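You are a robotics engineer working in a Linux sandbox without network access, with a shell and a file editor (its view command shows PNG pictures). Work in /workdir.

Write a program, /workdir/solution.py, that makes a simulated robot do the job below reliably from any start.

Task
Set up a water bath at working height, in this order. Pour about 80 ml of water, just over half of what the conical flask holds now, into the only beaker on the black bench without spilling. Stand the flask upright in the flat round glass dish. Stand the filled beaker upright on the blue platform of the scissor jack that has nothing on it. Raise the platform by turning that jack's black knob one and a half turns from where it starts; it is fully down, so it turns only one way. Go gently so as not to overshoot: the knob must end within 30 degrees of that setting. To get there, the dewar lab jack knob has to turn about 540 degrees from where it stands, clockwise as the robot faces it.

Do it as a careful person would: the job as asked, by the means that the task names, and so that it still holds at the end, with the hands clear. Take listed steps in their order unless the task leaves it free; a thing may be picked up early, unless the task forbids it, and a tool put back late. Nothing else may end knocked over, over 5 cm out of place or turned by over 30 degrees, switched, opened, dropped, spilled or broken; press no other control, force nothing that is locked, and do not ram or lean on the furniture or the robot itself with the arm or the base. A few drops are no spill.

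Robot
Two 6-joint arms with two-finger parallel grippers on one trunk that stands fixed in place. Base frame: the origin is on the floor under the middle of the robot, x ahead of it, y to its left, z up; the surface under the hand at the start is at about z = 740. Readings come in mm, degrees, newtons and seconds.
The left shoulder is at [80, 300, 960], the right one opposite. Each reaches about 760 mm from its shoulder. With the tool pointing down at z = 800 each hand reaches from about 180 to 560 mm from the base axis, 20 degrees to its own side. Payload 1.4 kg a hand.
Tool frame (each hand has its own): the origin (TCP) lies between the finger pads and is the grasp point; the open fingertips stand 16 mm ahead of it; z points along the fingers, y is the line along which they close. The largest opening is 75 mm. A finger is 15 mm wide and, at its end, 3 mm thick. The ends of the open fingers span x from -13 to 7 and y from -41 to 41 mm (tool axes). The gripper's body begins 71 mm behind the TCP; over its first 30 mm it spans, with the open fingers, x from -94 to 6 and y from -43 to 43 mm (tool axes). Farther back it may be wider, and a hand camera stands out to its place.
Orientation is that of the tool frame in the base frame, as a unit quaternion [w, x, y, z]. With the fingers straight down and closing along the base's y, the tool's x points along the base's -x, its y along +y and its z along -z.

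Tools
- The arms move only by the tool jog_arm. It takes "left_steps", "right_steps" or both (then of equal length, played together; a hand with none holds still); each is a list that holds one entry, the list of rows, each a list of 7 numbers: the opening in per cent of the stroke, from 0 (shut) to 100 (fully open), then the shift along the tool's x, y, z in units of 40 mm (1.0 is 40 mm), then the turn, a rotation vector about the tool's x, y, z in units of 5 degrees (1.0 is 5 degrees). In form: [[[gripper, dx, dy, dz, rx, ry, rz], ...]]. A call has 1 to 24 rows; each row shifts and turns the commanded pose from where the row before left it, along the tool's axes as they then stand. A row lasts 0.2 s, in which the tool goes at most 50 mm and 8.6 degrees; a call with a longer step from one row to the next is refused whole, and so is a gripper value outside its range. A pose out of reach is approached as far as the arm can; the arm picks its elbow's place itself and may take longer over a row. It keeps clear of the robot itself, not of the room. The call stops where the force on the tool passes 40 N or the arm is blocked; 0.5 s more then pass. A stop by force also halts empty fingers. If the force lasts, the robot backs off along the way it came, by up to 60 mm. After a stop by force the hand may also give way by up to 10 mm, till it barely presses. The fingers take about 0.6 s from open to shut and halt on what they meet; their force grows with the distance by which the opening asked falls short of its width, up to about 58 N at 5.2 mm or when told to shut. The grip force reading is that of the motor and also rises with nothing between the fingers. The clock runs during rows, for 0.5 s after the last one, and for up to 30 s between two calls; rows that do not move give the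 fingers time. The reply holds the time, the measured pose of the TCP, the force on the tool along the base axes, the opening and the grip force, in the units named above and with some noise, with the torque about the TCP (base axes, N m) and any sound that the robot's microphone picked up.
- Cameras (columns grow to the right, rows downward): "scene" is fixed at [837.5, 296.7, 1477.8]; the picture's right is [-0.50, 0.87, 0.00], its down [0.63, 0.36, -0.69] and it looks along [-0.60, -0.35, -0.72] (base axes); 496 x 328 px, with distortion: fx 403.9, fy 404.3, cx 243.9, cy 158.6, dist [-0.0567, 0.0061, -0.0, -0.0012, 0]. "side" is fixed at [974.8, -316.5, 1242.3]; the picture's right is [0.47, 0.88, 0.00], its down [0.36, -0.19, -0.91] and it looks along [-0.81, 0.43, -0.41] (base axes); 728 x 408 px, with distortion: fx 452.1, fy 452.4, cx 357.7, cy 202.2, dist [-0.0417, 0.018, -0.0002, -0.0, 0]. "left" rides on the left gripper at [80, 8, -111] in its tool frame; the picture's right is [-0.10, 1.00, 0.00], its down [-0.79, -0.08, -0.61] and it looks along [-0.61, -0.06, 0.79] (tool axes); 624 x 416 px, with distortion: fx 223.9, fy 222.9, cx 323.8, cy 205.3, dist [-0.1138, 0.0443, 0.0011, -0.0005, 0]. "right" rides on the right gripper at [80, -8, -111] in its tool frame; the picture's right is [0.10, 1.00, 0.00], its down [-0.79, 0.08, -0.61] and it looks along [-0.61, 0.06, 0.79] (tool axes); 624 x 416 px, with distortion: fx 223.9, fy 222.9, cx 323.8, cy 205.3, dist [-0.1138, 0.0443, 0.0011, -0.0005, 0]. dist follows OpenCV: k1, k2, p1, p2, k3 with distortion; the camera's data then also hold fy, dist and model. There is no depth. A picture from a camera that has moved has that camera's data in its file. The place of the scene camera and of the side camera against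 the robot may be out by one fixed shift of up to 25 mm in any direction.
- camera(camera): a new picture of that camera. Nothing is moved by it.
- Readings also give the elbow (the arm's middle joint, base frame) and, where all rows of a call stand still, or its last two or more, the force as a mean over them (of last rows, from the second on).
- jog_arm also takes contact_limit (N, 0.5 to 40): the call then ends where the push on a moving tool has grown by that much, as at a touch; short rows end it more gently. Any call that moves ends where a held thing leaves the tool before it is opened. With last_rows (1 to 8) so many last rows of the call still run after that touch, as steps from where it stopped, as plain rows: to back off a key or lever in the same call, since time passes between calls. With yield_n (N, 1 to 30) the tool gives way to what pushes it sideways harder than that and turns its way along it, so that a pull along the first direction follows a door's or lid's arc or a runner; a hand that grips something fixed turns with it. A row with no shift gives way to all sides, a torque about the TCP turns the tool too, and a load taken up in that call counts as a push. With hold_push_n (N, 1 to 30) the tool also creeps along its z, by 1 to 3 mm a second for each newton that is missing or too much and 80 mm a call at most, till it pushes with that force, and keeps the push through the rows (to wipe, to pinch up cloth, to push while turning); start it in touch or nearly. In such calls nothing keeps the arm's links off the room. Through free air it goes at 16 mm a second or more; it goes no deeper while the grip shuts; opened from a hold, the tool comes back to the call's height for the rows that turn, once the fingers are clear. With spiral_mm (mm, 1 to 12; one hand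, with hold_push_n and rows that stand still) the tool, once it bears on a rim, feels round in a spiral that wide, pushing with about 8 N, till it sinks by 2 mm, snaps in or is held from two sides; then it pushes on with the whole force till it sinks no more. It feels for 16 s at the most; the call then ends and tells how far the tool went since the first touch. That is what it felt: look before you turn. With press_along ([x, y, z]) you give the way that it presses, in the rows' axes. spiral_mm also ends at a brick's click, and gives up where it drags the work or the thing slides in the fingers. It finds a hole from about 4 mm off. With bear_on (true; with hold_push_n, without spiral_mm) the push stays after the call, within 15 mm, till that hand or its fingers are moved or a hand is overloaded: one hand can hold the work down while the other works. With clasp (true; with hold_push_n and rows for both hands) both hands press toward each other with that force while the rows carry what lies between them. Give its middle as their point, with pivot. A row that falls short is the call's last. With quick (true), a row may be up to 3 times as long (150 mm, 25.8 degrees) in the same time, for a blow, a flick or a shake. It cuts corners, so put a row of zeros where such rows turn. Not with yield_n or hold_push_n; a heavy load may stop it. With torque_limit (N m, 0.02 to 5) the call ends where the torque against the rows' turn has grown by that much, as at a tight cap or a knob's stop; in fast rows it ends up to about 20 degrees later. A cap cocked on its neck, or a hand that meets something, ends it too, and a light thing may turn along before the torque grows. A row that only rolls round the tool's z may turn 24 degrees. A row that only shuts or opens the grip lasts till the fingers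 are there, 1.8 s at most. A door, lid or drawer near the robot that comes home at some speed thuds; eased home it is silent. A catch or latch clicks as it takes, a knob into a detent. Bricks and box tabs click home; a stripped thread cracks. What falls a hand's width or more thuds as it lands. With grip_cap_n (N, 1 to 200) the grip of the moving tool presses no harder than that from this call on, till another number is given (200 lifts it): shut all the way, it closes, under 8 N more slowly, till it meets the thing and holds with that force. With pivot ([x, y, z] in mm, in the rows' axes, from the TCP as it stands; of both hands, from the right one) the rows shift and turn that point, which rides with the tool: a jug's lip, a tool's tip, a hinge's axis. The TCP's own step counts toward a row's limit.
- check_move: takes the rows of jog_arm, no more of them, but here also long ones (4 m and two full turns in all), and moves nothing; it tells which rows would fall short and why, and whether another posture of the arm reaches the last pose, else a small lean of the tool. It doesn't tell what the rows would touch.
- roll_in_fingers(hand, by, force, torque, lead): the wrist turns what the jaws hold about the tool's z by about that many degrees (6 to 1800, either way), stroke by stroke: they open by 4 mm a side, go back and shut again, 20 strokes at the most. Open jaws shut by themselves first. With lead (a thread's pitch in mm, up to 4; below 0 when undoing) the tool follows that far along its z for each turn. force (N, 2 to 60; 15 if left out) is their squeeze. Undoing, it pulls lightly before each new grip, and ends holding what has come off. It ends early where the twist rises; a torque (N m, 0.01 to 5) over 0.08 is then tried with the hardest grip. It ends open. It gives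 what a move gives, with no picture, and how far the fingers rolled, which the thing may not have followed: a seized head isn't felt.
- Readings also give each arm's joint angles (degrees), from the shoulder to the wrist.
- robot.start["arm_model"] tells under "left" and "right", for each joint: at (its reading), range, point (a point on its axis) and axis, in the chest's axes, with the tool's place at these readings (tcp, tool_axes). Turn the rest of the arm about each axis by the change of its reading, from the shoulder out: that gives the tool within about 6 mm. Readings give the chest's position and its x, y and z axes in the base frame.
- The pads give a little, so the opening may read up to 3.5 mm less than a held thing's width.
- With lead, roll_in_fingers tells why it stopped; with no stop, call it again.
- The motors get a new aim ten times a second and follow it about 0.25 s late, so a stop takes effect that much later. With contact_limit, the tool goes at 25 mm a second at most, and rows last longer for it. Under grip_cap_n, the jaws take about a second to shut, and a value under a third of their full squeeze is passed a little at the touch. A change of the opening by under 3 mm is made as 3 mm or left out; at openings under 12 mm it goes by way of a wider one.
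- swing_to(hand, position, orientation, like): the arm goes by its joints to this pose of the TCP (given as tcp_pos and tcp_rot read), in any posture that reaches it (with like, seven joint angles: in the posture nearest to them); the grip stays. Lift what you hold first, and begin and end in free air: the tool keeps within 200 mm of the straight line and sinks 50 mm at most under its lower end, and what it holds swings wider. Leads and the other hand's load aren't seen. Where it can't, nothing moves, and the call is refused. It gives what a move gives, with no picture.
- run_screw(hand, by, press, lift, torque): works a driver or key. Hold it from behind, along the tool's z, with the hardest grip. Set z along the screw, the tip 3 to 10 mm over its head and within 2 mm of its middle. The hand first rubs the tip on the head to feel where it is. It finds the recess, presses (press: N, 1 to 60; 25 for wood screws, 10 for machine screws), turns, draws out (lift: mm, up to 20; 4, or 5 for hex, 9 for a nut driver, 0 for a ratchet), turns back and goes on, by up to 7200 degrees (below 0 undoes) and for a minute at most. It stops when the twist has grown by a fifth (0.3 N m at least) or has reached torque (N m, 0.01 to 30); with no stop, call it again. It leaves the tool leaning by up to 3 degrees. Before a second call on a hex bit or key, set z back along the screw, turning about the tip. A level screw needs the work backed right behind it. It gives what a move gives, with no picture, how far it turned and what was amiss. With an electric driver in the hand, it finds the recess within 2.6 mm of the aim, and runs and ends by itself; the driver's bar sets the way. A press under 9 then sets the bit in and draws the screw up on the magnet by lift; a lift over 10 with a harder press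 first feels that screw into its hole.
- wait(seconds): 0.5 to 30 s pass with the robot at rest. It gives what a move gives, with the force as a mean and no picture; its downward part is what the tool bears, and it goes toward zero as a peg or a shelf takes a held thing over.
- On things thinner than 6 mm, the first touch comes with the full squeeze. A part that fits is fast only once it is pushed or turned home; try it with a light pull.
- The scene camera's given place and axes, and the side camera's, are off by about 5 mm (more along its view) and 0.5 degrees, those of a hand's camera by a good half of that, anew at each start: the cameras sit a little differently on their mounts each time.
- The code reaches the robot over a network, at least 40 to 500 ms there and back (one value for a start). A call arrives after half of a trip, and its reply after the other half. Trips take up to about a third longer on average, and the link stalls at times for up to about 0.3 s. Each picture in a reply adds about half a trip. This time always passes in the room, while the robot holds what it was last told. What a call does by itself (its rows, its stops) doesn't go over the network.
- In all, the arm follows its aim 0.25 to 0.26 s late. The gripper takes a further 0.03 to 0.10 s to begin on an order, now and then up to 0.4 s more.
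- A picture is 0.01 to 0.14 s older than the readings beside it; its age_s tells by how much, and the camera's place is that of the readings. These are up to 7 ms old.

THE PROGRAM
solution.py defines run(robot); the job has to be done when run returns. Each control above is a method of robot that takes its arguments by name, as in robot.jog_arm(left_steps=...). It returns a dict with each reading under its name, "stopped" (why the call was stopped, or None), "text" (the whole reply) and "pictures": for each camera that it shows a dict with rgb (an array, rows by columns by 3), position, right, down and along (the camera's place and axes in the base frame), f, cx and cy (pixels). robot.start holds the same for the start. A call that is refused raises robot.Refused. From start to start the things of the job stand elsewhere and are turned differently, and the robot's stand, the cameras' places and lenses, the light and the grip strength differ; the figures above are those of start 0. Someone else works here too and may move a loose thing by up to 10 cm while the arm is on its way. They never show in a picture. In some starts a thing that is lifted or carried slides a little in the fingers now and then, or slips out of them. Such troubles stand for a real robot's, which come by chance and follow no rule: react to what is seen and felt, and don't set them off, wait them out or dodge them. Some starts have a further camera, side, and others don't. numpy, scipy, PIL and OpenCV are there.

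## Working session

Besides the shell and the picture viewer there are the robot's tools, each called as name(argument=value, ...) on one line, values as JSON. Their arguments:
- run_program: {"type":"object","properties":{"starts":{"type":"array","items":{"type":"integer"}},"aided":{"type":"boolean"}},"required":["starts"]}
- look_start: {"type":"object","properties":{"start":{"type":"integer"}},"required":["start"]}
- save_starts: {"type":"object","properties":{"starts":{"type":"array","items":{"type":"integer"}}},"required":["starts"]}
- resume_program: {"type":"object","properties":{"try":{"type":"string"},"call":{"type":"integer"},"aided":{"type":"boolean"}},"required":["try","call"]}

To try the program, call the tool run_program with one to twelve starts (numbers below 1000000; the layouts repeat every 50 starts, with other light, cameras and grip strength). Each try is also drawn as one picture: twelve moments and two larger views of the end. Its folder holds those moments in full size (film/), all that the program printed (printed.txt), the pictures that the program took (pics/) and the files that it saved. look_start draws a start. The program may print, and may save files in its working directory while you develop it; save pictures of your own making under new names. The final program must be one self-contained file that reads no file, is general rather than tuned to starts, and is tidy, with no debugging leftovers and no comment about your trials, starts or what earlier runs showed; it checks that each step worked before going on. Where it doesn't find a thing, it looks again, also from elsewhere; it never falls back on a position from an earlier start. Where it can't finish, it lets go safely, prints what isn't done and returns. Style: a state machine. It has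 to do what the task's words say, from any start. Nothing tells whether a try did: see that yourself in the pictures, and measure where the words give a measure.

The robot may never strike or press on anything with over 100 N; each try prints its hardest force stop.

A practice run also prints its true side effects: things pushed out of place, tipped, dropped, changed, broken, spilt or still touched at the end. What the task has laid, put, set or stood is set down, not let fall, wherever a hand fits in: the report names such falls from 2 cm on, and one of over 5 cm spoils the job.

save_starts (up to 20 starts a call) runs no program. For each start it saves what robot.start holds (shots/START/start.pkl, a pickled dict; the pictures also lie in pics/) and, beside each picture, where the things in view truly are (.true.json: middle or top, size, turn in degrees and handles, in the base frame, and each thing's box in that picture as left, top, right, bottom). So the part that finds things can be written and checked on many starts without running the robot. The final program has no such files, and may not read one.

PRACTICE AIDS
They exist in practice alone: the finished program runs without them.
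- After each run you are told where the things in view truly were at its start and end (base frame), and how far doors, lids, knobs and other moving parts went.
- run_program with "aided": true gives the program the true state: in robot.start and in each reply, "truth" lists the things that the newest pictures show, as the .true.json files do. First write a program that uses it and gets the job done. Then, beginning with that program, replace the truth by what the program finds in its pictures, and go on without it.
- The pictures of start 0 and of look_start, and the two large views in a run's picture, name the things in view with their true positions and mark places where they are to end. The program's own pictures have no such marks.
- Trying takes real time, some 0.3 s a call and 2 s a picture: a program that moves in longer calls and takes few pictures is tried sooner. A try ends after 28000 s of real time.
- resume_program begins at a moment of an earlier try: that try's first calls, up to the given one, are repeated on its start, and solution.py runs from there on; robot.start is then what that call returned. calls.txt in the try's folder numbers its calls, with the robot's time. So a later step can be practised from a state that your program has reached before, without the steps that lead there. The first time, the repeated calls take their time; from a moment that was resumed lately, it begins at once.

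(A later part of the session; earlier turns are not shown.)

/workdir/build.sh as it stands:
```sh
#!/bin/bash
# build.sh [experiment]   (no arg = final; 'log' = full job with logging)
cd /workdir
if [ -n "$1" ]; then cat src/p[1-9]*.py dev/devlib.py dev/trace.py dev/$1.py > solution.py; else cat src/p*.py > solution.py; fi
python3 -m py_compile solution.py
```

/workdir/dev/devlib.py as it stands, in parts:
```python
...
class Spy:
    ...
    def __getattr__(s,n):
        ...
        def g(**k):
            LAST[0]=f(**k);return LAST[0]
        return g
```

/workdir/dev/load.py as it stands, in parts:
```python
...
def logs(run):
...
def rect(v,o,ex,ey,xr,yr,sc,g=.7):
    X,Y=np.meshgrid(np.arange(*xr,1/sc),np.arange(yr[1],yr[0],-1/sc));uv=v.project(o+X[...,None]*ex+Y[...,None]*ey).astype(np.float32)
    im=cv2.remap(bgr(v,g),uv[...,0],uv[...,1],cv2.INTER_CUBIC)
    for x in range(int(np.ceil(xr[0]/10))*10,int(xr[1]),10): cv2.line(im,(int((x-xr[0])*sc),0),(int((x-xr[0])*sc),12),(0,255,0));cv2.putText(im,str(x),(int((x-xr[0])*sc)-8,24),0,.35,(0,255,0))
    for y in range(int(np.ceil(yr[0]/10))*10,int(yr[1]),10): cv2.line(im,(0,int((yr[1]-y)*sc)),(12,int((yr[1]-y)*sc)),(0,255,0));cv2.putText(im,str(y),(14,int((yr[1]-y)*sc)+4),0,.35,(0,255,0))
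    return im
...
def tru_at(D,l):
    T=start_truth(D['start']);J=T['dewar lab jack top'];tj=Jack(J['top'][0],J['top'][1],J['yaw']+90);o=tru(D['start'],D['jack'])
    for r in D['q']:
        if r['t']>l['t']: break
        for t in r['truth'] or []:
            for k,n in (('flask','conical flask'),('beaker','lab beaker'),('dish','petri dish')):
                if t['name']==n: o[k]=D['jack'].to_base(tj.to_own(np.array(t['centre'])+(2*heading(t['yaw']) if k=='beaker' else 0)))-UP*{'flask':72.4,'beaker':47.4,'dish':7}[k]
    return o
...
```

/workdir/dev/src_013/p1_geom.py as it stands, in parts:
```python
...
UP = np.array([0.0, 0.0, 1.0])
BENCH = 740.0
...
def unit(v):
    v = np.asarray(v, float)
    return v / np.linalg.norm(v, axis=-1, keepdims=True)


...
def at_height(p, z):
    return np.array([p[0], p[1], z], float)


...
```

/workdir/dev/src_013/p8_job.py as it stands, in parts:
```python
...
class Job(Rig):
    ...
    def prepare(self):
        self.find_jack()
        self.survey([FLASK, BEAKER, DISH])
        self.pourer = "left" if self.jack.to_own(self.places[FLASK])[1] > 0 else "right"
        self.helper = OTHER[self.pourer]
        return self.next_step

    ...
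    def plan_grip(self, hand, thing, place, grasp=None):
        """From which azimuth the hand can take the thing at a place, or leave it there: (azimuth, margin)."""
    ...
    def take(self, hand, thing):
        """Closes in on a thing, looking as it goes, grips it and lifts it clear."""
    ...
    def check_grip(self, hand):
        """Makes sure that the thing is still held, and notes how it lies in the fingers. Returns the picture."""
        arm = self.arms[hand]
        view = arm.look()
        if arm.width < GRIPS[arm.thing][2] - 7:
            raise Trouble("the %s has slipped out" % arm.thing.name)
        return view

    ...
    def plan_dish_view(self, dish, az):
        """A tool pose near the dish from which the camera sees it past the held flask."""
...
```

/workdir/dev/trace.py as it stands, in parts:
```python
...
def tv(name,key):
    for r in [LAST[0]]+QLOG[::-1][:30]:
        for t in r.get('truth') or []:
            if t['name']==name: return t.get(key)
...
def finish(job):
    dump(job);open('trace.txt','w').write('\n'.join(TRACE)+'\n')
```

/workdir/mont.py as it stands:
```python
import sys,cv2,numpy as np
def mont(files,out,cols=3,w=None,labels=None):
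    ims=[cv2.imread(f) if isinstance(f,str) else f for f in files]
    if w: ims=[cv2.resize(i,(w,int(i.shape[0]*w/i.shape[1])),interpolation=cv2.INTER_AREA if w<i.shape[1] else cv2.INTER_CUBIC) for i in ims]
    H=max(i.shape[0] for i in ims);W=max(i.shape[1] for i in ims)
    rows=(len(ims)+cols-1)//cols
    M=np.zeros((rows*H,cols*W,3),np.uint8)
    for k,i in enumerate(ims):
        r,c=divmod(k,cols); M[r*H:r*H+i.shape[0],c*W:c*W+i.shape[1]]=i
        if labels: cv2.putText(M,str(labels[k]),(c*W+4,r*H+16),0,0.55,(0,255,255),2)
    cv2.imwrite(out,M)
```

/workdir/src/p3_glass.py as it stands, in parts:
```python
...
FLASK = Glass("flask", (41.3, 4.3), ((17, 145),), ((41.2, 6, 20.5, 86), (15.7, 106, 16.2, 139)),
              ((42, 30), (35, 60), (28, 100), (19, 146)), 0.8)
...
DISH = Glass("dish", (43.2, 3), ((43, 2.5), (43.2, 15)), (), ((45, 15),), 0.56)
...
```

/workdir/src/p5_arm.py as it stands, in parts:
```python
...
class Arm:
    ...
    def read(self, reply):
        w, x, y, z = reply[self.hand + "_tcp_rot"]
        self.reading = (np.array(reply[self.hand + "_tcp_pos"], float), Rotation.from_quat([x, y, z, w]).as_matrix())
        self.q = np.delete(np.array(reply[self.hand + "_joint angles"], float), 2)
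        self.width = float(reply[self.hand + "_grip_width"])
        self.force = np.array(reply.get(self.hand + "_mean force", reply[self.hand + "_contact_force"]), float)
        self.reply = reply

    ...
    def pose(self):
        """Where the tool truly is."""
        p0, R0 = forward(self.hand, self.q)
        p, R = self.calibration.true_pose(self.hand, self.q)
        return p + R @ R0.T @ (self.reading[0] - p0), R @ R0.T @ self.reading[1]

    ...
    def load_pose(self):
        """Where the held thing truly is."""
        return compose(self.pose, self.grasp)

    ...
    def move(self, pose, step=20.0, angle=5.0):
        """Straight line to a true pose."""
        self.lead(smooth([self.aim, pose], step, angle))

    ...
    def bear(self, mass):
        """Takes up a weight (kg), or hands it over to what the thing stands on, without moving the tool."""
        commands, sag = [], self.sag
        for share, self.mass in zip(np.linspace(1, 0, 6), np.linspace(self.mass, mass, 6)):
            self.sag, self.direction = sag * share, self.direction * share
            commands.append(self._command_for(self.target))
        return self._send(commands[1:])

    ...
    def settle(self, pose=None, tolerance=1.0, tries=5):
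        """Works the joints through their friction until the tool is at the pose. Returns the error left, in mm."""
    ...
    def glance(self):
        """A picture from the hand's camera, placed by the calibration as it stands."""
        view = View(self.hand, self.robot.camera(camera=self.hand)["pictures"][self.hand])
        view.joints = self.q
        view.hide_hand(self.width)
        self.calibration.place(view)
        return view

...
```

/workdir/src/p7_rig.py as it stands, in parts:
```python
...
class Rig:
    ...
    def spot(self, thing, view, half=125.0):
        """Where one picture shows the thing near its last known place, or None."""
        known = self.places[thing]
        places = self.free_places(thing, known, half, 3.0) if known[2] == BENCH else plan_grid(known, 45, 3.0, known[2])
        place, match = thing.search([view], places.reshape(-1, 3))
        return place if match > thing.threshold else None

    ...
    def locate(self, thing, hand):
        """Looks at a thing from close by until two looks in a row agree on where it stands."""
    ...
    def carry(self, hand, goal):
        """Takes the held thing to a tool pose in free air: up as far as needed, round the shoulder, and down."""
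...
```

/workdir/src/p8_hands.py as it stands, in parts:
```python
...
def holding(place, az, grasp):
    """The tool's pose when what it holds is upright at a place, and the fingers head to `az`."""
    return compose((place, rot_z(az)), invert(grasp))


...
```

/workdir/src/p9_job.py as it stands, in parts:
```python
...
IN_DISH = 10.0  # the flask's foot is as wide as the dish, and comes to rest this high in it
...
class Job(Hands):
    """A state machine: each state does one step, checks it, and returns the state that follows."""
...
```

run_program(starts=[2,6], aided=true)

```text
start 2: the program crashed; ended at 12 s after 7 calls; force stops 0; side effects: none; picture: runs/014_start2/film.png
truly, at the start (base frame, mm): conical flask middle [608.0, -241.0, 812.0], turned 26.0 degrees; lab beaker middle [411.0, 176.0, 787.0], turned 62.0 degrees; petri dish middle [446.0, -226.0, 747.0], turned -30.0 degrees; dewar lab jack top top [580.0, 0.0, 796.0], turned -90.0 degrees; dewar lab jack knob middle [483.0, 0.0, 768.0], turned to -0.0 degrees (shut 0.0, open 5040.0); wiping cloth middle [457.0, 478.0, 741.0], its own corners [[334.0, 604.0, 741.0], [330.0, 365.0, 741.0], [571.0, 358.0, 741.0], [576.0, 597.0, 741.0]], 100% lying open; lid middle [640.0, 360.0, 829.0], turned -90.0 degrees; silica sand jar middle [640.0, 360.0, 786.0], turned -90.0 degrees; soapy water tray middle [628.0, -400.0, 761.0], turned -90.0 degrees; lid middle [640.0, 440.0, 829.0], turned -90.0 degrees; lab thermometer middle [360.0, -550.0, 745.0], turned -90.0 degrees; silica gel jar middle [640.0, 440.0, 786.0], turned -90.0 degrees; marker pen middle [430.0, -600.0, 749.0], turned -90.0 degrees; dewar lab jack thrust collar middle [490.0, 0.0, 768.0], slid to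 -0.0 (shut -2.0, open 70.0); front organiser lid middle [747.0, 277.0, 896.0], turned to -0.0 degrees (shut 0.0, open 100.0); dewar lab jack lower inner arm middle [536.0, 0.0, 764.0], turned to -0.0 degrees (shut -2.0, open 62.0)
truly, at the end (base frame, mm): conical flask middle [608.0, -241.0, 812.0], turned 26.0 degrees; lab beaker middle [411.0, 176.0, 787.0], turned 62.0 degrees; petri dish middle [446.0, -226.0, 747.0], turned -30.0 degrees; dewar lab jack top top [580.0, 0.0, 796.0], turned -90.0 degrees; dewar lab jack knob middle [483.0, 0.0, 768.0], turned to -0.0 degrees (shut 0.0, open 5040.0); dewar lab jack platform middle [580.0, 0.0, 793.0], slid to -0.0 (shut 0.0, open 126.0); dewar lab jack upper inner arm middle [548.0, 0.0, 779.0], turned to -0.0 degrees (shut -2.0, open 62.0); dewar lab jack thrust collar middle [490.0, 0.0, 768.0], slid to -0.0 (shut -2.0, open 70.0); dewar lab jack lower inner arm middle [536.0, 0.0, 764.0], turned to -0.0 degrees (shut -2.0, open 62.0); dewar lab jack upper outer arm middle [612.0, 0.0, 779.0], turned to -0.0 degrees (shut -2.0, open 62.0); dewar lab jack lower outer arm middle [624.0, 0.0, 764.0], turned to -0.0 degrees (shut -2.0, open 62.0); dewar lab jack middle [580.0, 0.0, 748.0], turned -90.0 degrees; lid middle [640.0, 360.0, 829.0], turned -90.0 degrees; wiping cloth middle [457.0, 478.0, 741.0], its own corners [[334.0, 604.0, 741.0], [330.0, 365.0, 741.0], [571.0, 358.0, 741.0], [576.0, 597.0, 741.0]], 100% lying open; lid middle [640.0, 440.0, 829.0], turned -90.0 degrees; silica sand jar middle [640.0, 360.0, 786.0], turned -90.0 degrees
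truly, parts that move: dewar lab jack knob turns from 0 (shut) to 5040 (open) degrees: -0 at the start, -0 to -0 on the way, -0 at the end; dewar lab jack thrust collar slides from -2 (shut) to 70 (open) mm: -0 at the start, -0 to -0 on the way, -0 at the end; front organiser lid turns from 0 (shut) to 100 (open) degrees: -0 at the start, -0 to -0 on the way, -0 at the end; dewar lab jack lower inner arm turns from -2 (shut) to 62 (open) degrees: -0 at the start, -0 to -0 on the way, -0 at the end; dewar lab jack upper inner arm turns from -2 (shut) to 62 (open) degrees: -0 at the start, -0 to -0 on the way, -0 at the end; dewar lab jack platform slides from 0 (shut) to 126 (open) mm: -0 at the start, -0 to -0 on the way, -0 at the end; dewar lab jack upper outer arm turns from -2 (shut) to 62 (open) degrees: -0 at the start, -0 to -0 on the way, -0 at the end; dewar lab jack lower outer arm turns from -2 (shut) to 62 (open) degrees: -0 at the start, -0 to -0 on the way, -0 at the end
Traceback (most recent call last):
  File "solution.py", line 1758, in run
    job.prepare();del job.open_steps[0];job.stand_flask();job.check_flask();h=job.pourer;arm=job.arms[h]
    ~~~~~~~~~~~^^
  File "solution.py", line 1728, in g
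    r=f(self,*a,**k)
  File "solution.py", line 1353, in prepare
    self.find_jack()
    ~~~~~~~~~~~~~~^^
  File "solution.py", line 1728, in g
    r=f(self,*a,**k)
  File "solution.py", line 995, in find_jack
    if not any(self.sight_jack(hand) for hand in ("right", "left")):
           ~~~^^^^^^^^^^^^^^^^^^^^^^^^^^^^^^^^^^^^^^^^^^^^^^^^^^^^^
  File "solution.py", line 995, in <genexpr>
    if not any(self.sight_jack(hand) for hand in ("right", "left")):
               ~~~~~~~~~~~~~~~^^^^^^
  File "solution.py", line 1003, in sight_jack
    view = self.look_at(hand, at_height(spot, PLATE_TOP), 0, 52, 320)
  File "solution.py", line 982, in look_at
    return self.arms[hand].look(spread)
           ~~~~~~~~~~~~~~~~~~~~^^^^^^^^
  File "solution.py", line 769, in look
    view = self.glance()
  File "solution.py", line 1679, in look
    v=_look(self,*a,**k);LOG.append(dict(tag=TAG[0],v=v,truth=LAST[0].get('truth'),t=LAST[0]['time_s'],pose=self.pose,width=self.width,grasp=self.grasp if self.thing else None,thing=self.thing and self.thing.name));return v
                                                                                     ~~~~~~~^^^^^^^^^^
KeyError: 'time_s'

start 6: the program crashed; ended at 11 s after 7 calls; force stops 0; side effects: none; picture: runs/014_start6/film.png
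truly, at the start (base frame, mm): conical flask middle [565.0, -274.0, 812.0], turned 3.0 degrees; lab beaker middle [395.0, 240.0, 787.0], turned 136.0 degrees; petri dish middle [347.0, -179.0, 747.0], turned 107.0 degrees; dewar lab jack top top [530.0, 0.0, 796.0], turned -90.0 degrees; dewar lab jack knob middle [433.0, 0.0, 768.0], turned to -0.0 degrees (shut 0.0, open 5040.0); lid middle [590.0, 360.0, 829.0], turned -90.0 degrees; wiping cloth middle [407.0, 478.0, 741.0], its own corners [[284.0, 604.0, 741.0], [280.0, 365.0, 741.0], [521.0, 358.0, 741.0], [526.0, 597.0, 741.0]], 100% lying open; silica sand jar middle [590.0, 360.0, 786.0], turned -90.0 degrees; lid middle [590.0, 440.0, 829.0], turned -90.0 degrees; soapy water tray middle [578.0, -400.0, 761.0], turned -90.0 degrees; silica gel jar middle [590.0, 440.0, 786.0], turned -90.0 degrees; front organiser lid middle [697.0, 277.0, 896.0], turned to -0.0 degrees (shut 0.0, open 100.0); lab thermometer middle [310.0, -550.0, 745.0], turned -90.0 degrees; dewar lab jack thrust collar middle [440.0, 0.0, 768.0], slid to -0.0 (shut -2.0, open 70.0); marker pen middle [380.0, -600.0, 749.0], turned -90.0 degrees; dewar lab jack upper inner arm middle [498.0, 0.0, 779.0], turned to -0.0 degrees (shut -2.0, open 62.0)
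truly, at the end (base frame, mm): conical flask middle [565.0, -274.0, 812.0], turned 3.0 degrees; lab beaker middle [395.0, 240.0, 787.0], turned 136.0 degrees; petri dish middle [347.0, -179.0, 747.0], turned 107.0 degrees; dewar lab jack top top [530.0, 0.0, 796.0], turned -90.0 degrees; dewar lab jack knob middle [433.0, 0.0, 768.0], turned to -0.0 degrees (shut 0.0, open 5040.0); dewar lab jack platform middle [530.0, 0.0, 793.0], slid to -0.0 (shut 0.0, open 126.0); dewar lab jack upper inner arm middle [498.0, 0.0, 779.0], turned to -0.0 degrees (shut -2.0, open 62.0); dewar lab jack thrust collar middle [440.0, 0.0, 768.0], slid to -0.0 (shut -2.0, open 70.0); dewar lab jack lower inner arm middle [486.0, 0.0, 764.0], turned to -0.0 degrees (shut -2.0, open 62.0); dewar lab jack upper outer arm middle [562.0, 0.0, 779.0], turned to -0.0 degrees (shut -2.0, open 62.0); lid middle [590.0, 360.0, 829.0], turned -90.0 degrees; dewar lab jack lower outer arm middle [574.0, 0.0, 764.0], turned to -0.0 degrees (shut -2.0, open 62.0); dewar lab jack middle [530.0, 0.0, 748.0], turned -90.0 degrees; lid middle [590.0, 440.0, 829.0], turned -90.0 degrees; silica sand jar middle [590.0, 360.0, 786.0], turned -90.0 degrees; wiping cloth middle [407.0, 478.0, 741.0], its own corners [[284.0, 604.0, 741.0], [280.0, 365.0, 741.0], [521.0, 358.0, 741.0], [526.0, 597.0, 741.0]], 100% lying open
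truly, parts that move: dewar lab jack knob turns from 0 (shut) to 5040 (open) degrees: -0 at the start, -0 to -0 on the way, -0 at the end; front organiser lid turns from 0 (shut) to 100 (open) degrees: -0 at the start, -0 to -0 on the way, -0 at the end; dewar lab jack thrust collar slides from -2 (shut) to 70 (open) mm: -0 at the start, -0 to -0 on the way, -0 at the end; dewar lab jack upper inner arm turns from -2 (shut) to 62 (open) degrees: -0 at the start, -0 to -0 on the way, -0 at the end; second organiser lid turns from 0 (shut) to 100 (open) degrees: -0 at the start, -0 to -0 on the way, -0 at the end; dewar lab jack platform slides from 0 (shut) to 126 (open) mm: -0 at the start, -0 to -0 on the way, -0 at the end; dewar lab jack lower inner arm turns from -2 (shut) to 62 (open) degrees: -0 at the start, -0 to -0 on the way, -0 at the end; dewar lab jack upper outer arm turns from -2 (shut) to 62 (open) degrees: -0 at the start, -0 to -0 on the way, -0 at the end
Traceback (most recent call last):
  File "solution.py", line 1758, in run
    job.prepare();del job.open_steps[0];job.stand_flask();job.check_flask();h=job.pourer;arm=job.arms[h]
    ~~~~~~~~~~~^^
  File "solution.py", line 1728, in g
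    r=f(self,*a,**k)
  File "solution.py", line 1353, in prepare
    self.find_jack()
    ~~~~~~~~~~~~~~^^
  File "solution.py", line 1728, in g
    r=f(self,*a,**k)
  File "solution.py", line 995, in find_jack
    if not any(self.sight_jack(hand) for hand in ("right", "left")):
           ~~~^^^^^^^^^^^^^^^^^^^^^^^^^^^^^^^^^^^^^^^^^^^^^^^^^^^^^
  File "solution.py", line 995, in <genexpr>
    if not any(self.sight_jack(hand) for hand in ("right", "left")):
               ~~~~~~~~~~~~~~~^^^^^^
  File "solution.py", line 1003, in sight_jack
    view = self.look_at(hand, at_height(spot, PLATE_TOP), 0, 52, 320)
  File "solution.py", line 982, in look_at
    return self.arms[hand].look(spread)
           ~~~~~~~~~~~~~~~~~~~~^^^^^^^^
  File "solution.py", line 769, in look
    view = self.glance()
  File "solution.py", line 1679, in look
    v=_look(self,*a,**k);LOG.append(dict(tag=TAG[0],v=v,truth=LAST[0].get('truth'),t=LAST[0]['time_s'],pose=self.pose,width=self.width,grasp=self.grasp if self.thing else None,thing=self.thing and self.thing.name));return v
                                                                                     ~~~~~~~^^^^^^^^^^
KeyError: 'time_s'
```

```bash
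cd /workdir; sed -i 's/LAST\[0\]=f(\*\*k);return LAST\[0\]/r=f(**k);LAST[0]={**LAST[0],**r};return r/' dev/devlib.py; ./build.sh e6
```

```text
(no output)
```

run_program(starts=[2,6], aided=true)

```text
start 2: the program crashed; ended at 353 s after 204 calls; force stops 0; side effects: flask is still touched; picture: runs/015_start2/film.png
truly, at the start (base frame, mm): conical flask middle [608.0, -241.0, 812.0], turned 26.0 degrees; lab beaker middle [411.0, 176.0, 787.0], turned 62.0 degrees; petri dish middle [446.0, -226.0, 747.0], turned -30.0 degrees; dewar lab jack top top [580.0, 0.0, 796.0], turned -90.0 degrees; dewar lab jack knob middle [483.0, 0.0, 768.0], turned to -0.0 degrees (shut 0.0, open 5040.0); wiping cloth middle [457.0, 478.0, 741.0], its own corners [[334.0, 604.0, 741.0], [330.0, 365.0, 741.0], [571.0, 358.0, 741.0], [576.0, 597.0, 741.0]], 100% lying open; lid middle [640.0, 360.0, 829.0], turned -90.0 degrees; silica sand jar middle [640.0, 360.0, 786.0], turned -90.0 degrees; soapy water tray middle [628.0, -400.0, 761.0], turned -90.0 degrees; lid middle [640.0, 440.0, 829.0], turned -90.0 degrees; lab thermometer middle [360.0, -550.0, 745.0], turned -90.0 degrees; silica gel jar middle [640.0, 440.0, 786.0], turned -90.0 degrees; marker pen middle [430.0, -600.0, 749.0], turned -90.0 degrees; dewar lab jack thrust collar middle [490.0, 0.0, 768.0], slid to -0.0 (shut -2.0, open 70.0); front organiser lid middle [747.0, 277.0, 896.0], turned to -0.0 degrees (shut 0.0, open 100.0); dewar lab jack lower inner arm middle [536.0, 0.0, 764.0], turned to -0.0 degrees (shut -2.0, open 62.0)
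truly, at the end (base frame, mm): conical flask middle [460.0, -225.0, 823.0], turned 35.0 degrees; lab beaker middle [411.0, 176.0, 787.0], turned 62.0 degrees; petri dish middle [448.0, -226.0, 747.0], turned -28.0 degrees; dewar lab jack top top [580.0, 0.0, 796.0], turned -90.0 degrees; dewar lab jack knob middle [483.0, 0.0, 768.0], turned to -0.0 degrees (shut 0.0, open 5040.0); dewar lab jack thrust collar middle [490.0, 0.0, 768.0], slid to -0.0 (shut -2.0, open 70.0); dewar lab jack upper inner arm middle [548.0, 0.0, 779.0], turned to -0.0 degrees (shut -2.0, open 62.0); dewar lab jack lower inner arm middle [536.0, 0.0, 764.0], turned to -0.0 degrees (shut -2.0, open 62.0); dewar lab jack platform middle [580.0, 0.0, 793.0], slid to -0.0 (shut 0.0, open 126.0); soapy water tray middle [628.0, -400.0, 761.0], turned -90.0 degrees; dewar lab jack middle [580.0, 0.0, 748.0], turned -90.0 degrees; dewar lab jack upper outer arm middle [612.0, 0.0, 779.0], turned to -0.0 degrees (shut -2.0, open 62.0); dewar lab jack lower outer arm middle [624.0, 0.0, 764.0], turned to -0.0 degrees (shut -2.0, open 62.0); lid middle [640.0, 360.0, 829.0], turned -90.0 degrees; lid middle [640.0, 440.0, 829.0], turned -90.0 degrees; lab thermometer middle [360.0, -550.0, 745.0], turned -90.0 degrees
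truly, parts that move: dewar lab jack knob turns from 0 (shut) to 5040 (open) degrees: -0 at the start, -0 to -0 on the way, -0 at the end; dewar lab jack thrust collar slides from -2 (shut) to 70 (open) mm: -0 at the start, -0 to -0 on the way, -0 at the end; front organiser lid turns from 0 (shut) to 100 (open) degrees: -0 at the start, -0 to -0 on the way, -0 at the end; dewar lab jack lower inner arm turns from -2 (shut) to 62 (open) degrees: -0 at the start, -0 to -0 on the way, -0 at the end; dewar lab jack upper inner arm turns from -2 (shut) to 62 (open) degrees: -0 at the start, -0 to -0 on the way, -0 at the end; dewar lab jack platform slides from 0 (shut) to 126 (open) mm: -0 at the start, -0 to -0 on the way, -0 at the end; dewar lab jack upper outer arm turns from -2 (shut) to 62 (open) degrees: -0 at the start, -0 to -0 on the way, -0 at the end; dewar lab jack lower outer arm turns from -2 (shut) to 62 (open) degrees: -0 at the start, -0 to -0 on the way, -0 at the end
straight flask-dish [ 0. -1. 77.] z 824.0 tilt 1 dish [446.0, -226.0, 747.0] 0 F [-4.8  1.3 -6.1]
(3, 0) flask-dish [ 0. -1. 77.] z 824.0 tilt 1 dish [446.0, -227.0, 747.0] 0 F [ 3.3  0.7 -0.3]
(0, 5) flask-dish [ 0. -1. 77.] z 824.0 tilt 6 dish [446.0, -227.0, 747.0] 0 F [-0.6  2.2 -2.9]
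(-8, 0) flask-dish [ 7.  0. 76.] z 823.0 tilt 12 dish [447.0, -227.0, 747.0] 0 F [-4.3  1.1 -5.4]
Traceback (most recent call last):
  File "solution.py", line 1764, in run
    job.take(h,FLASK,55,.26)
    ~~~~~~~~^^^^^^^^^^^^^^^^
  File "solution.py", line 1728, in g
    r=f(self,*a,**k)
  File "solution.py", line 1236, in take
    raise Trouble("the fingers missed the %s" % thing.name)
<run_path>.Trouble: the fingers missed the flask

start 6: the program crashed; ended at 199 s after 129 calls; force stops 0; side effects: none; picture: runs/015_start6/film.png
truly, at the start (base frame, mm): conical flask middle [565.0, -274.0, 812.0], turned 3.0 degrees; lab beaker middle [395.0, 240.0, 787.0], turned 136.0 degrees; petri dish middle [347.0, -179.0, 747.0], turned 107.0 degrees; dewar lab jack top top [530.0, 0.0, 796.0], turned -90.0 degrees; dewar lab jack knob middle [433.0, 0.0, 768.0], turned to -0.0 degrees (shut 0.0, open 5040.0); lid middle [590.0, 360.0, 829.0], turned -90.0 degrees; wiping cloth middle [407.0, 478.0, 741.0], its own corners [[284.0, 604.0, 741.0], [280.0, 365.0, 741.0], [521.0, 358.0, 741.0], [526.0, 597.0, 741.0]], 100% lying open; silica sand jar middle [590.0, 360.0, 786.0], turned -90.0 degrees; lid middle [590.0, 440.0, 829.0], turned -90.0 degrees; soapy water tray middle [578.0, -400.0, 761.0], turned -90.0 degrees; silica gel jar middle [590.0, 440.0, 786.0], turned -90.0 degrees; front organiser lid middle [697.0, 277.0, 896.0], turned to -0.0 degrees (shut 0.0, open 100.0); lab thermometer middle [310.0, -550.0, 745.0], turned -90.0 degrees; dewar lab jack thrust collar middle [440.0, 0.0, 768.0], slid to -0.0 (shut -2.0, open 70.0); marker pen middle [380.0, -600.0, 749.0], turned -90.0 degrees; dewar lab jack upper inner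 arm middle [498.0, 0.0, 779.0], turned to -0.0 degrees (shut -2.0, open 62.0)
truly, at the end (base frame, mm): conical flask middle [342.0, -180.0, 823.0], turned 24.0 degrees; lab beaker middle [395.0, 240.0, 787.0], turned 136.0 degrees; petri dish middle [347.0, -180.0, 747.0], turned 108.0 degrees; dewar lab jack top top [530.0, 0.0, 796.0], turned -90.0 degrees; dewar lab jack knob middle [433.0, 0.0, 768.0], turned to -0.0 degrees (shut 0.0, open 5040.0); dewar lab jack thrust collar middle [440.0, 0.0, 768.0], slid to -0.0 (shut -2.0, open 70.0); dewar lab jack upper inner arm middle [498.0, 0.0, 779.0], turned to -0.0 degrees (shut -2.0, open 62.0); dewar lab jack lower inner arm middle [486.0, 0.0, 764.0], turned to -0.0 degrees (shut -2.0, open 62.0); lid middle [590.0, 360.0, 829.0], turned -90.0 degrees; dewar lab jack platform middle [530.0, 0.0, 793.0], slid to -0.0 (shut 0.0, open 126.0); lid middle [590.0, 440.0, 829.0], turned -90.0 degrees; dewar lab jack middle [530.0, 0.0, 748.0], turned -90.0 degrees; dewar lab jack upper outer arm middle [562.0, 0.0, 779.0], turned to -0.0 degrees (shut -2.0, open 62.0); front organiser lid middle [697.0, 277.0, 896.0], turned to -0.0 degrees (shut 0.0, open 100.0); silica sand jar middle [590.0, 360.0, 786.0], turned -90.0 degrees; dewar lab jack lower outer arm middle [574.0, 0.0, 764.0], turned to -0.0 degrees (shut -2.0, open 62.0)
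truly, parts that move: dewar lab jack knob turns from 0 (shut) to 5040 (open) degrees: -0 at the start, -0 to -0 on the way, -0 at the end; front organiser lid turns from 0 (shut) to 100 (open) degrees: -0 at the start, -0 to -0 on the way, -0 at the end; dewar lab jack thrust collar slides from -2 (shut) to 70 (open) mm: -0 at the start, -0 to -0 on the way, -0 at the end; dewar lab jack upper inner arm turns from -2 (shut) to 62 (open) degrees: -0 at the start, -0 to -0 on the way, -0 at the end; second organiser lid turns from 0 (shut) to 100 (open) degrees: -0 at the start, -0 to -0 on the way, -0 at the end; dewar lab jack platform slides from 0 (shut) to 126 (open) mm: -0 at the start, -0 to -0 on the way, -0 at the end; dewar lab jack lower inner arm turns from -2 (shut) to 62 (open) degrees: -0 at the start, -0 to -0 on the way, -0 at the end; dewar lab jack upper outer arm turns from -2 (shut) to 62 (open) degrees: -0 at the start, -0 to -0 on the way, -0 at the end
straight flask-dish [-3. -1. 77.] z 824.0 tilt 8 dish [347.0, -179.0, 747.0] 0 F [-4.9  0.7 -5.8]
(3, 0) flask-dish [-5.  0. 76.] z 823.0 tilt 10 dish [347.0, -180.0, 747.0] 0 F [-5.8  2.  -5.6]
Traceback (most recent call last):
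  File "solution.py", line 1764, in run
    job.take(h,FLASK,55,.26)
    ~~~~~~~~^^^^^^^^^^^^^^^^
  File "solution.py", line 1728, in g
    r=f(self,*a,**k)
  File "solution.py", line 1233, in take
    az = self.close_in(hand, thing, grasp)
  File "solution.py", line 1728, in g
    r=f(self,*a,**k)
  File "solution.py", line 1227, in close_in
    raise Trouble("the %s does not stay in place" % thing.name)
<run_path>.Trouble: the flask does not stay in place
```

```bash
cd /workdir; grep -v ' spot' runs/015_start6/trace.txt | cut -c1-170 | tail -28; grep FIT runs/015_start2/trace.txt; cat > dev/f1.py <<'E'
exec(open('/workdir/dev/load.py').read())
ims=[];lab=[]
for run in sys.argv[1:]:
    D=logs(run)
    for l in [l for l in D['views'] if 'check_flask' in l['tag']]:
        v=l['v'];b=tru_at(D,l)['dish'];f=unit(at_height(b-v.p,0));ex=np.cross(f,UP);n=unit(b+30*UP-v.p);ey=np.cross(ex,n)
        ims.append(rect(v,b,ex,ey,(-60,60),(-45,120),2.6,.7));lab.append('%.0f %s'%(l['t'],[t['tilt'] for t in l['truth'] if 'flask' in t['name']]))
mont(ims,'/workdir/v/z.png',4,labels=lab)
E
python3 dev/f1.py 015_start2 015_start6
```

```text
  62 survey [] -> None {'flask': [569.5, -272.1, 740.0], 'beaker': [401.6, 242.4, 740.0], 'dish': [353.0, -177.1, 740.0]}
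62 prepare [] -> next_step 
  68 locate ['dish', 'right'] -> [ 352.72 -176.85  740.  ] 
    88 FIT flask foot shift [0.2 0.  0.9] ddip 2.0 m 1.35 true tilt 1
    88 check_grip ['right'] ->  [(35.1, np.float64(54.7))]
  88 take ['right', 'flask', 55] -> None [(35.1, np.float64(54.7))]
  95 FIT flask foot shift [-1.6  0.   3.4] ddip 1.2 m 1.38 true tilt 0
  95 check_grip ['right'] ->  [(35.1, np.float64(54.7))]
    100 FIT flask foot shift [-0.7  0.   2.8] ddip 1.5 m 1.34 true tilt 1
    100 check_grip ['right'] ->  [(35.1, np.float64(54.7))]
    116 let_go ['right'] -> None [('conical', [344.0, -180.0, 824.0], 8), ('lab bea', [395.0, 240.0, 787.0], 0), ('petri d', [347.0, -179.0, 747.0], 0)]
  116 stand ['right'] -> None 
116 stand_flask [] -> check_flask 
126 check_flask [] -> step_done 
  150 FIT flask foot shift [0.3 0.  5.5] ddip 15.5 m 1.22 true tilt 8
  150 check_grip ['right'] ->  [(33.2, np.float64(55.4))]
150 take ['right', 'flask', 55] -> None [(33.2, np.float64(55.4))]
155 FIT flask foot shift [-0.1  0.   0.8] ddip 5.0 m 1.35 true tilt 7
155 check_grip ['right'] ->  [(33.2, np.float64(55.4))]
  160 FIT flask foot shift [-1.2  0.   1.2] ddip 5.5 m 1.12 true tilt 7
  160 check_grip ['right'] ->  [(33.2, np.float64(55.4))]
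  172 let_go ['right'] -> None [('conical', [342.0, -180.0, 823.0], 10), ('lab bea', [395.0, 240.0, 787.0], 0), ('petri d', [347.0, -180.0, 747.0], 0)]
172 stand ['right'] -> None 
183 check_flask [] -> step_done 
  198 close_in !! Trouble('the flask does not stay in place')
198 take !! Trouble('the flask does not stay in place')
    102 FIT flask foot shift [-1.5  0.   2.2] ddip 3.3 m 1.33 true tilt 1
  109 FIT flask foot shift [-2.6  0.   3.1] ddip -2.0 m 1.32 true tilt 1
    115 FIT flask foot shift [-0.1  0.  -0.4] ddip -1.0 m 1.25 true tilt 1
  170 FIT flask foot shift [-4.8  0.   1.1] ddip -4.0 m 1.31 true tilt 1
175 FIT flask foot shift [-6.5  0.   5.2] ddip -2.5 m 1.32 true tilt 1
  181 FIT flask foot shift [-3.8  0.   0.2] ddip -3.5 m 1.29 true tilt 1
  229 FIT flask foot shift [-4.7  0.  -0.8] ddip -6.5 m 1.32 true tilt 1
235 FIT flask foot shift [-5.6  0.   3.4] ddip -5.0 m 1.28 true tilt 1
  241 FIT flask foot shift [-4.9  0.  -0.6] ddip -7.5 m 1.32 true tilt 1
  291 FIT flask foot shift [-4.8  0.   4.4] ddip -4.5 m 1.33 true tilt 1
297 FIT flask foot shift [-5.1  0.   7.8] ddip -2.5 m 1.30 true tilt 1
  303 FIT flask foot shift [-5.2  0.   7.3] ddip -2.5 m 1.33 true tilt 1
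```

View /workdir/v/z.png

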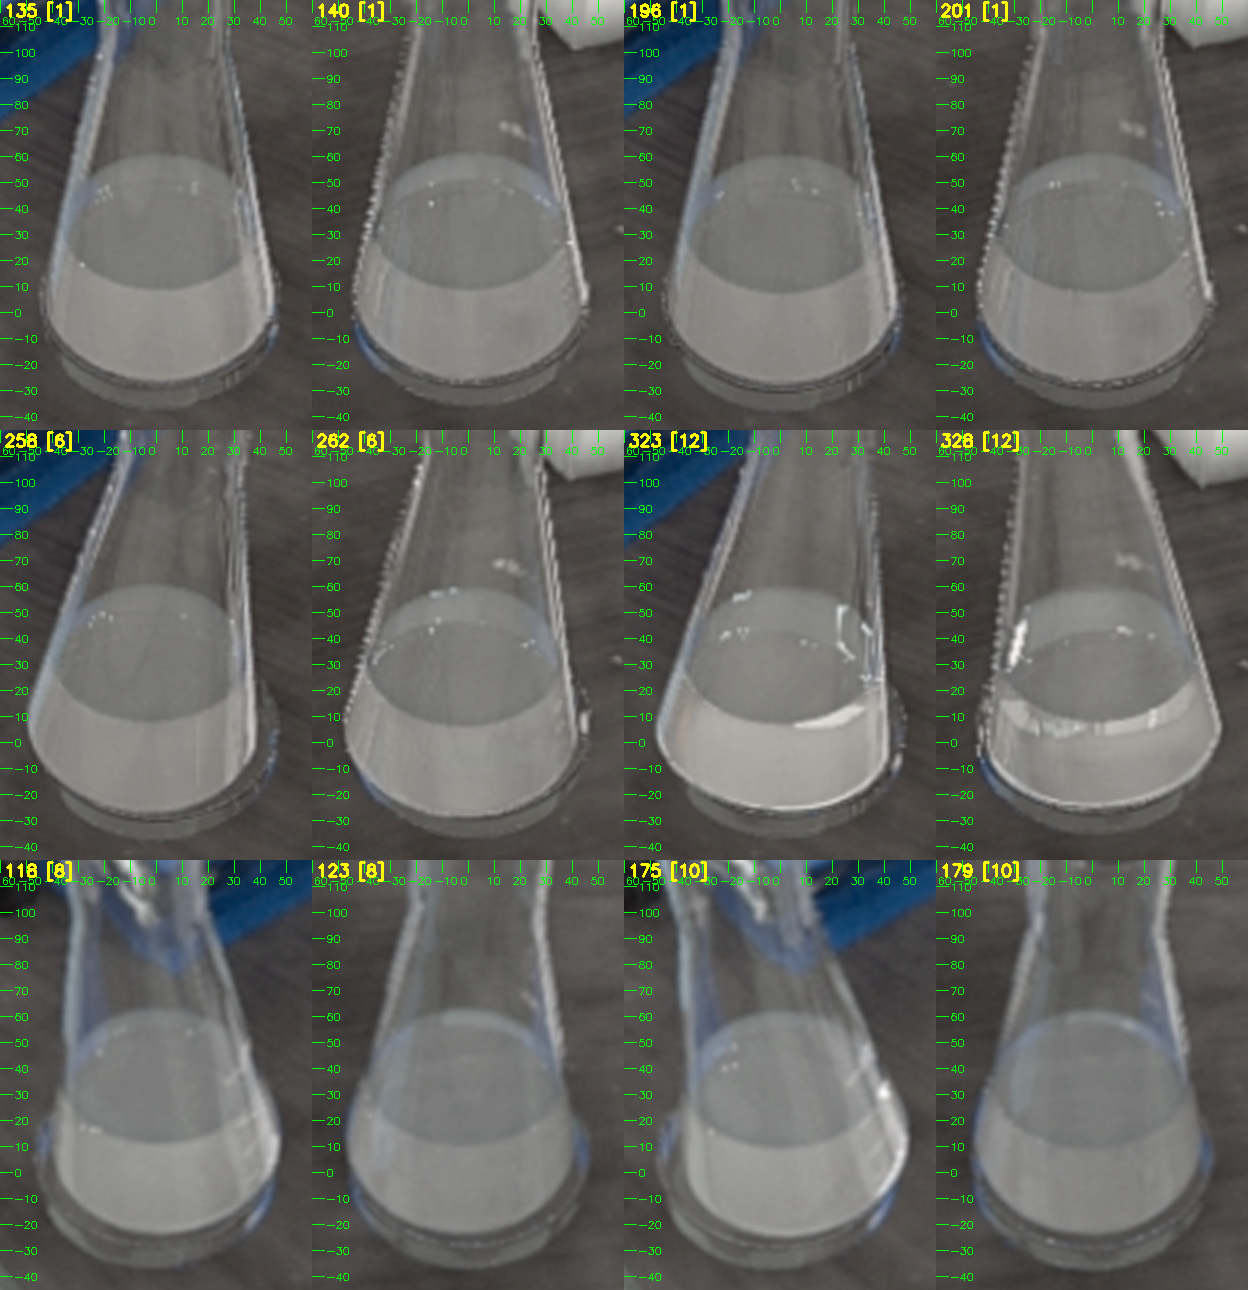

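View /workdir/start0/pics/000_side.png

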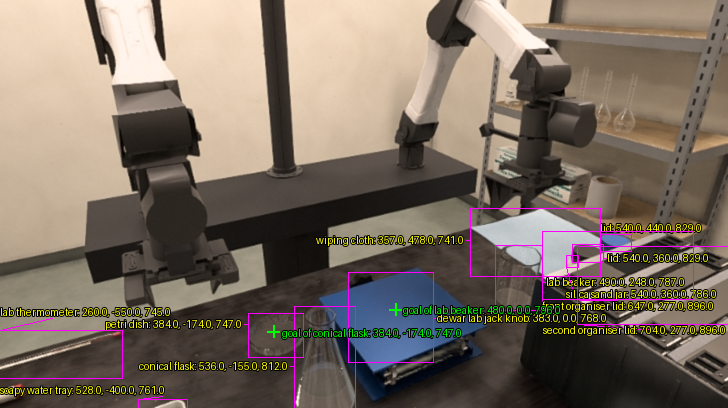

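```bash
cd /workdir; cat > dev/e6.py <<'E'
def run(robot):
    job=JOB[0]=Job(Spy(robot))
    try:
        job.prepare();h=job.pourer;arm=job.arms[h];job.locate(DISH,h)
        def show(tag):
            arm.glance();f,d=tv('conical flask','centre'),tv('petri dish','centre');print(tag,np.array(f)-d,'tilt',tv('conical flask','tilt'),'yaws',tv('conical flask','yaw'),tv('petri dish','yaw'),'dish',d,'foot %.1f'%(arm.load_pose[0][2]-BENCH),'F',arm.force)
        job.take(h,FLASK,55,.26)
        job.carry(h,job.plan_dish_view(h));dish=job.places[DISH]=job.spot(DISH,job.check_grip(h))
        az=job.plan_grip(h,FLASK,dish+IN_DISH*UP,arm.grasp)[0]
        job.carry(h,holding(dish+35*UP,az,arm.grasp));arm.move(holding(dish+20*UP,az,arm.grasp),5);arm.settle();show('hover')
        for k in range(2):
            dish=dish-(np.array(tv('conical flask','centre'))-tv('petri dish','centre'))*[1,1,0];arm.move(holding(dish+20*UP,az,arm.grasp),5);arm.settle();show('hover')
        for a in range(-16,17,4):
            arm.move(holding(dish+16*UP,az+a,arm.grasp),3);arm.settle(tries=2);arm.move(holding(dish+2*UP,az+a,arm.grasp),3);show('down %d'%a)
            arm.move(holding(dish+16*UP,az+a,arm.grasp),3)
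        arm.move(holding(dish+16*UP,az,arm.grasp),3);arm.settle();arm.move(holding(dish+8*UP,az,arm.grasp),3);arm.bear(0);show('down')
        for push in (4,10,20):
            arm.read(job.robot.jog_arm(**{h+'_steps':[[[0,0,0,0,0,0,0]]*10]},hold_push_n=push,press_along=(arm.pose[1].T@-UP).tolist()));print(arm.reply['text'][:200].replace('\n',' '));show('push %d'%push)
        job.robot.jog_arm(**{h+'_steps':[[[100,0,0,0,0,0,0]]*3+[[100,0,0,-.3,0,0,0]]*6]});show('end')
    except Exception as e: print(repr(e))
    finally: finish(job)
E
./build.sh e6; python3 -c "
import cv2;im=cv2.imread('runs/013_start0/film.png');print(im.shape);h=im.shape[0];cv2.imwrite('v/z.png',im[int(h*.6):])"
```

```text
(1000, 1280, 3)
```

run_program(starts=[2], aided=true)

```text
start 2: the program ran to its end; ended at 227 s after 131 calls; force stops 0; side effects: none; picture: runs/016_start2/film.png
truly, at the start (base frame, mm): conical flask middle [608.0, -241.0, 812.0], turned 26.0 degrees; lab beaker middle [411.0, 176.0, 787.0], turned 62.0 degrees; petri dish middle [446.0, -226.0, 747.0], turned -30.0 degrees; dewar lab jack top top [580.0, 0.0, 796.0], turned -90.0 degrees; dewar lab jack knob middle [483.0, 0.0, 768.0], turned to -0.0 degrees (shut 0.0, open 5040.0); wiping cloth middle [457.0, 478.0, 741.0], its own corners [[334.0, 604.0, 741.0], [330.0, 365.0, 741.0], [571.0, 358.0, 741.0], [576.0, 597.0, 741.0]], 100% lying open; lid middle [640.0, 360.0, 829.0], turned -90.0 degrees; silica sand jar middle [640.0, 360.0, 786.0], turned -90.0 degrees; soapy water tray middle [628.0, -400.0, 761.0], turned -90.0 degrees; lid middle [640.0, 440.0, 829.0], turned -90.0 degrees; lab thermometer middle [360.0, -550.0, 745.0], turned -90.0 degrees; silica gel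 jar middle [640.0, 440.0, 786.0], turned -90.0 degrees; marker pen middle [430.0, -600.0, 749.0], turned -90.0 degrees; dewar lab jack thrust collar middle [490.0, 0.0, 768.0], slid to -0.0 (shut -2.0, open 70.0); front organiser lid middle [747.0, 277.0, 896.0], turned to -0.0 degrees (shut 0.0, open 100.0); dewar lab jack lower inner arm middle [536.0, 0.0, 764.0], turned to -0.0 degrees (shut -2.0, open 62.0)
truly, at the end (base frame, mm): conical flask middle [469.0, -222.0, 824.0], turned 27.0 degrees; lab beaker middle [411.0, 176.0, 787.0], turned 62.0 degrees; petri dish middle [469.0, -222.0, 747.0], turned -33.0 degrees; dewar lab jack top top [580.0, 0.0, 796.0], turned -90.0 degrees; dewar lab jack knob middle [483.0, 0.0, 768.0], turned to -0.0 degrees (shut 0.0, open 5040.0); dewar lab jack thrust collar middle [490.0, 0.0, 768.0], slid to -0.0 (shut -2.0, open 70.0); dewar lab jack upper inner arm middle [548.0, 0.0, 779.0], turned to -0.0 degrees (shut -2.0, open 62.0); dewar lab jack lower inner arm middle [536.0, 0.0, 764.0], turned to -0.0 degrees (shut -2.0, open 62.0); dewar lab jack platform middle [580.0, 0.0, 793.0], slid to -0.0 (shut 0.0, open 126.0); soapy water tray middle [628.0, -400.0, 761.0], turned -90.0 degrees; dewar lab jack middle [580.0, 0.0, 748.0], turned -90.0 degrees; dewar lab jack upper outer arm middle [612.0, 0.0, 779.0], turned to -0.0 degrees (shut -2.0, open 62.0); dewar lab jack lower outer arm middle [624.0, 0.0, 764.0], turned to -0.0 degrees (shut -2.0, open 62.0); lid middle [640.0, 360.0, 829.0], turned -90.0 degrees; lid middle [640.0, 440.0, 829.0], turned -90.0 degrees; lab thermometer middle [360.0, -550.0, 745.0], turned -90.0 degrees
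truly, parts that move: dewar lab jack knob turns from 0 (shut) to 5040 (open) degrees: -0 at the start, -0 to -0 on the way, -0 at the end; dewar lab jack thrust collar slides from -2 (shut) to 70 (open) mm: -0 at the start, -0 to -0 on the way, -0 at the end; front organiser lid turns from 0 (shut) to 100 (open) degrees: -0 at the start, -0 to -0 on the way, -0 at the end; dewar lab jack lower inner arm turns from -2 (shut) to 62 (open) degrees: -0 at the start, -0 to -0 on the way, -0 at the end; dewar lab jack upper inner arm turns from -2 (shut) to 62 (open) degrees: -0 at the start, -0 to -0 on the way, -0 at the end; dewar lab jack platform slides from 0 (shut) to 126 (open) mm: -0 at the start, -0 to -0 on the way, -0 at the end; dewar lab jack upper outer arm turns from -2 (shut) to 62 (open) degrees: -0 at the start, -0 to -0 on the way, -0 at the end; dewar lab jack lower outer arm turns from -2 (shut) to 62 (open) degrees: -0 at the start, -0 to -0 on the way, -0 at the end
hover [ 1. -3. 85.] tilt 1 yaws 30.0 -30.0 dish [446.0, -226.0, 747.0] foot 19.4 F [ 0.1 -0.5 -1.2]
hover [-1.  2. 85.] tilt 1 yaws 30.0 -30.0 dish [446.0, -226.0, 747.0] foot 20.4 F [-1.2  0.1 -3.5]
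hover [ 0. -1. 85.] tilt 1 yaws 30.0 -30.0 dish [446.0, -226.0, 747.0] foot 20.0 F [-2.2 -1.1 -2. ]
down -16 [ 0.  0. 77.] tilt 1 yaws 14.0 -30.0 dish [448.0, -227.0, 747.0] foot 11.0 F [-0.1 -0.1  5.5]
down -12 [-1.  0. 77.] tilt 1 yaws 18.0 -30.0 dish [450.0, -225.0, 747.0] foot 10.9 F [-0.7  0.7  7.1]
down -8 [ 0.  0. 77.] tilt 1 yaws 22.0 -30.0 dish [450.0, -225.0, 747.0] foot 11.0 F [-1.6  0.3  5.2]
down -4 [ 0.  0. 77.] tilt 1 yaws 26.0 -31.0 dish [449.0, -225.0, 747.0] foot 10.9 F [-2.8  0.3  5.9]
down 0 [ 0. -1. 77.] tilt 1 yaws 30.0 -31.0 dish [450.0, -225.0, 747.0] foot 11.1 F [-1.   0.1  5.3]
down 4 [ 0.  0. 77.] tilt 1 yaws 34.0 -30.0 dish [449.0, -225.0, 747.0] foot 11.0 F [-2.7 -0.1  5.6]
down 8 [ 0.  0. 77.] tilt 1 yaws 38.0 -30.0 dish [449.0, -225.0, 747.0] foot 11.0 F [0.3 0.9 6.9]
down 12 [ 0.  0. 77.] tilt 1 yaws 41.0 -30.0 dish [450.0, -226.0, 747.0] foot 11.1 F [-1.2 -0.1  4.6]
down 16 [ 1.  0. 77.] tilt 1 yaws 46.0 -31.0 dish [449.0, -226.0, 747.0] foot 11.1 F [-2.   0.4  5.8]
down [-3. -2. 79.] tilt 0 yaws 30.0 -31.0 dish [450.0, -226.0, 747.0] foot 13.3 F [ 0.6 -0.1  3.5]
time_s: 215.4 left_tcp_pos: [416.2, 350.6, 1086.9] left_tcp_rot: [0.305, -0.066, 0.95, 0.022] left_contact_force: [0.4, -0.6, -0.9] left_mean force: [0.66, -0.13, 0.04] left_ft_torque: [0.03, -0.03, 0
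push 4 [ 0.  0. 77.] tilt 1 yaws 30.0 -31.0 dish [451.0, -226.0, 747.0] foot 10.7 F [-1.65 -0.24  3.96]
time_s: 218.9 left_tcp_pos: [416.2, 350.6, 1086.9] left_tcp_rot: [0.305, -0.066, 0.95, 0.022] left_contact_force: [0.3, 0.0, -0.8] left_mean force: [0.25, -0.21, 0.05] left_ft_torque: [0.04, -0.04, 0.
push 10 [ 0. -1. 77.] tilt 1 yaws 29.0 -31.0 dish [452.0, -225.0, 747.0] foot 10.0 F [-2.27 -0.3   9.25]
time_s: 222.4 left_tcp_pos: [416.2, 350.6, 1087.0] left_tcp_rot: [0.305, -0.066, 0.95, 0.021] left_contact_force: [-0.1, 0.6, 1.2] left_mean force: [0.41, -0.2, -0.02] left_ft_torque: [0.01, -0.04, 0.
push 20 [ 1.  0. 77.] tilt 1 yaws 27.0 -33.0 dish [468.0, -222.0, 747.0] foot 8.3 F [-5.66 -1.05 15.07]
end [ 0.  0. 77.] tilt 1 yaws 27.0 -33.0 dish [469.0, -222.0, 747.0] foot 8.3 F [-5.66 -1.05 15.07]
```

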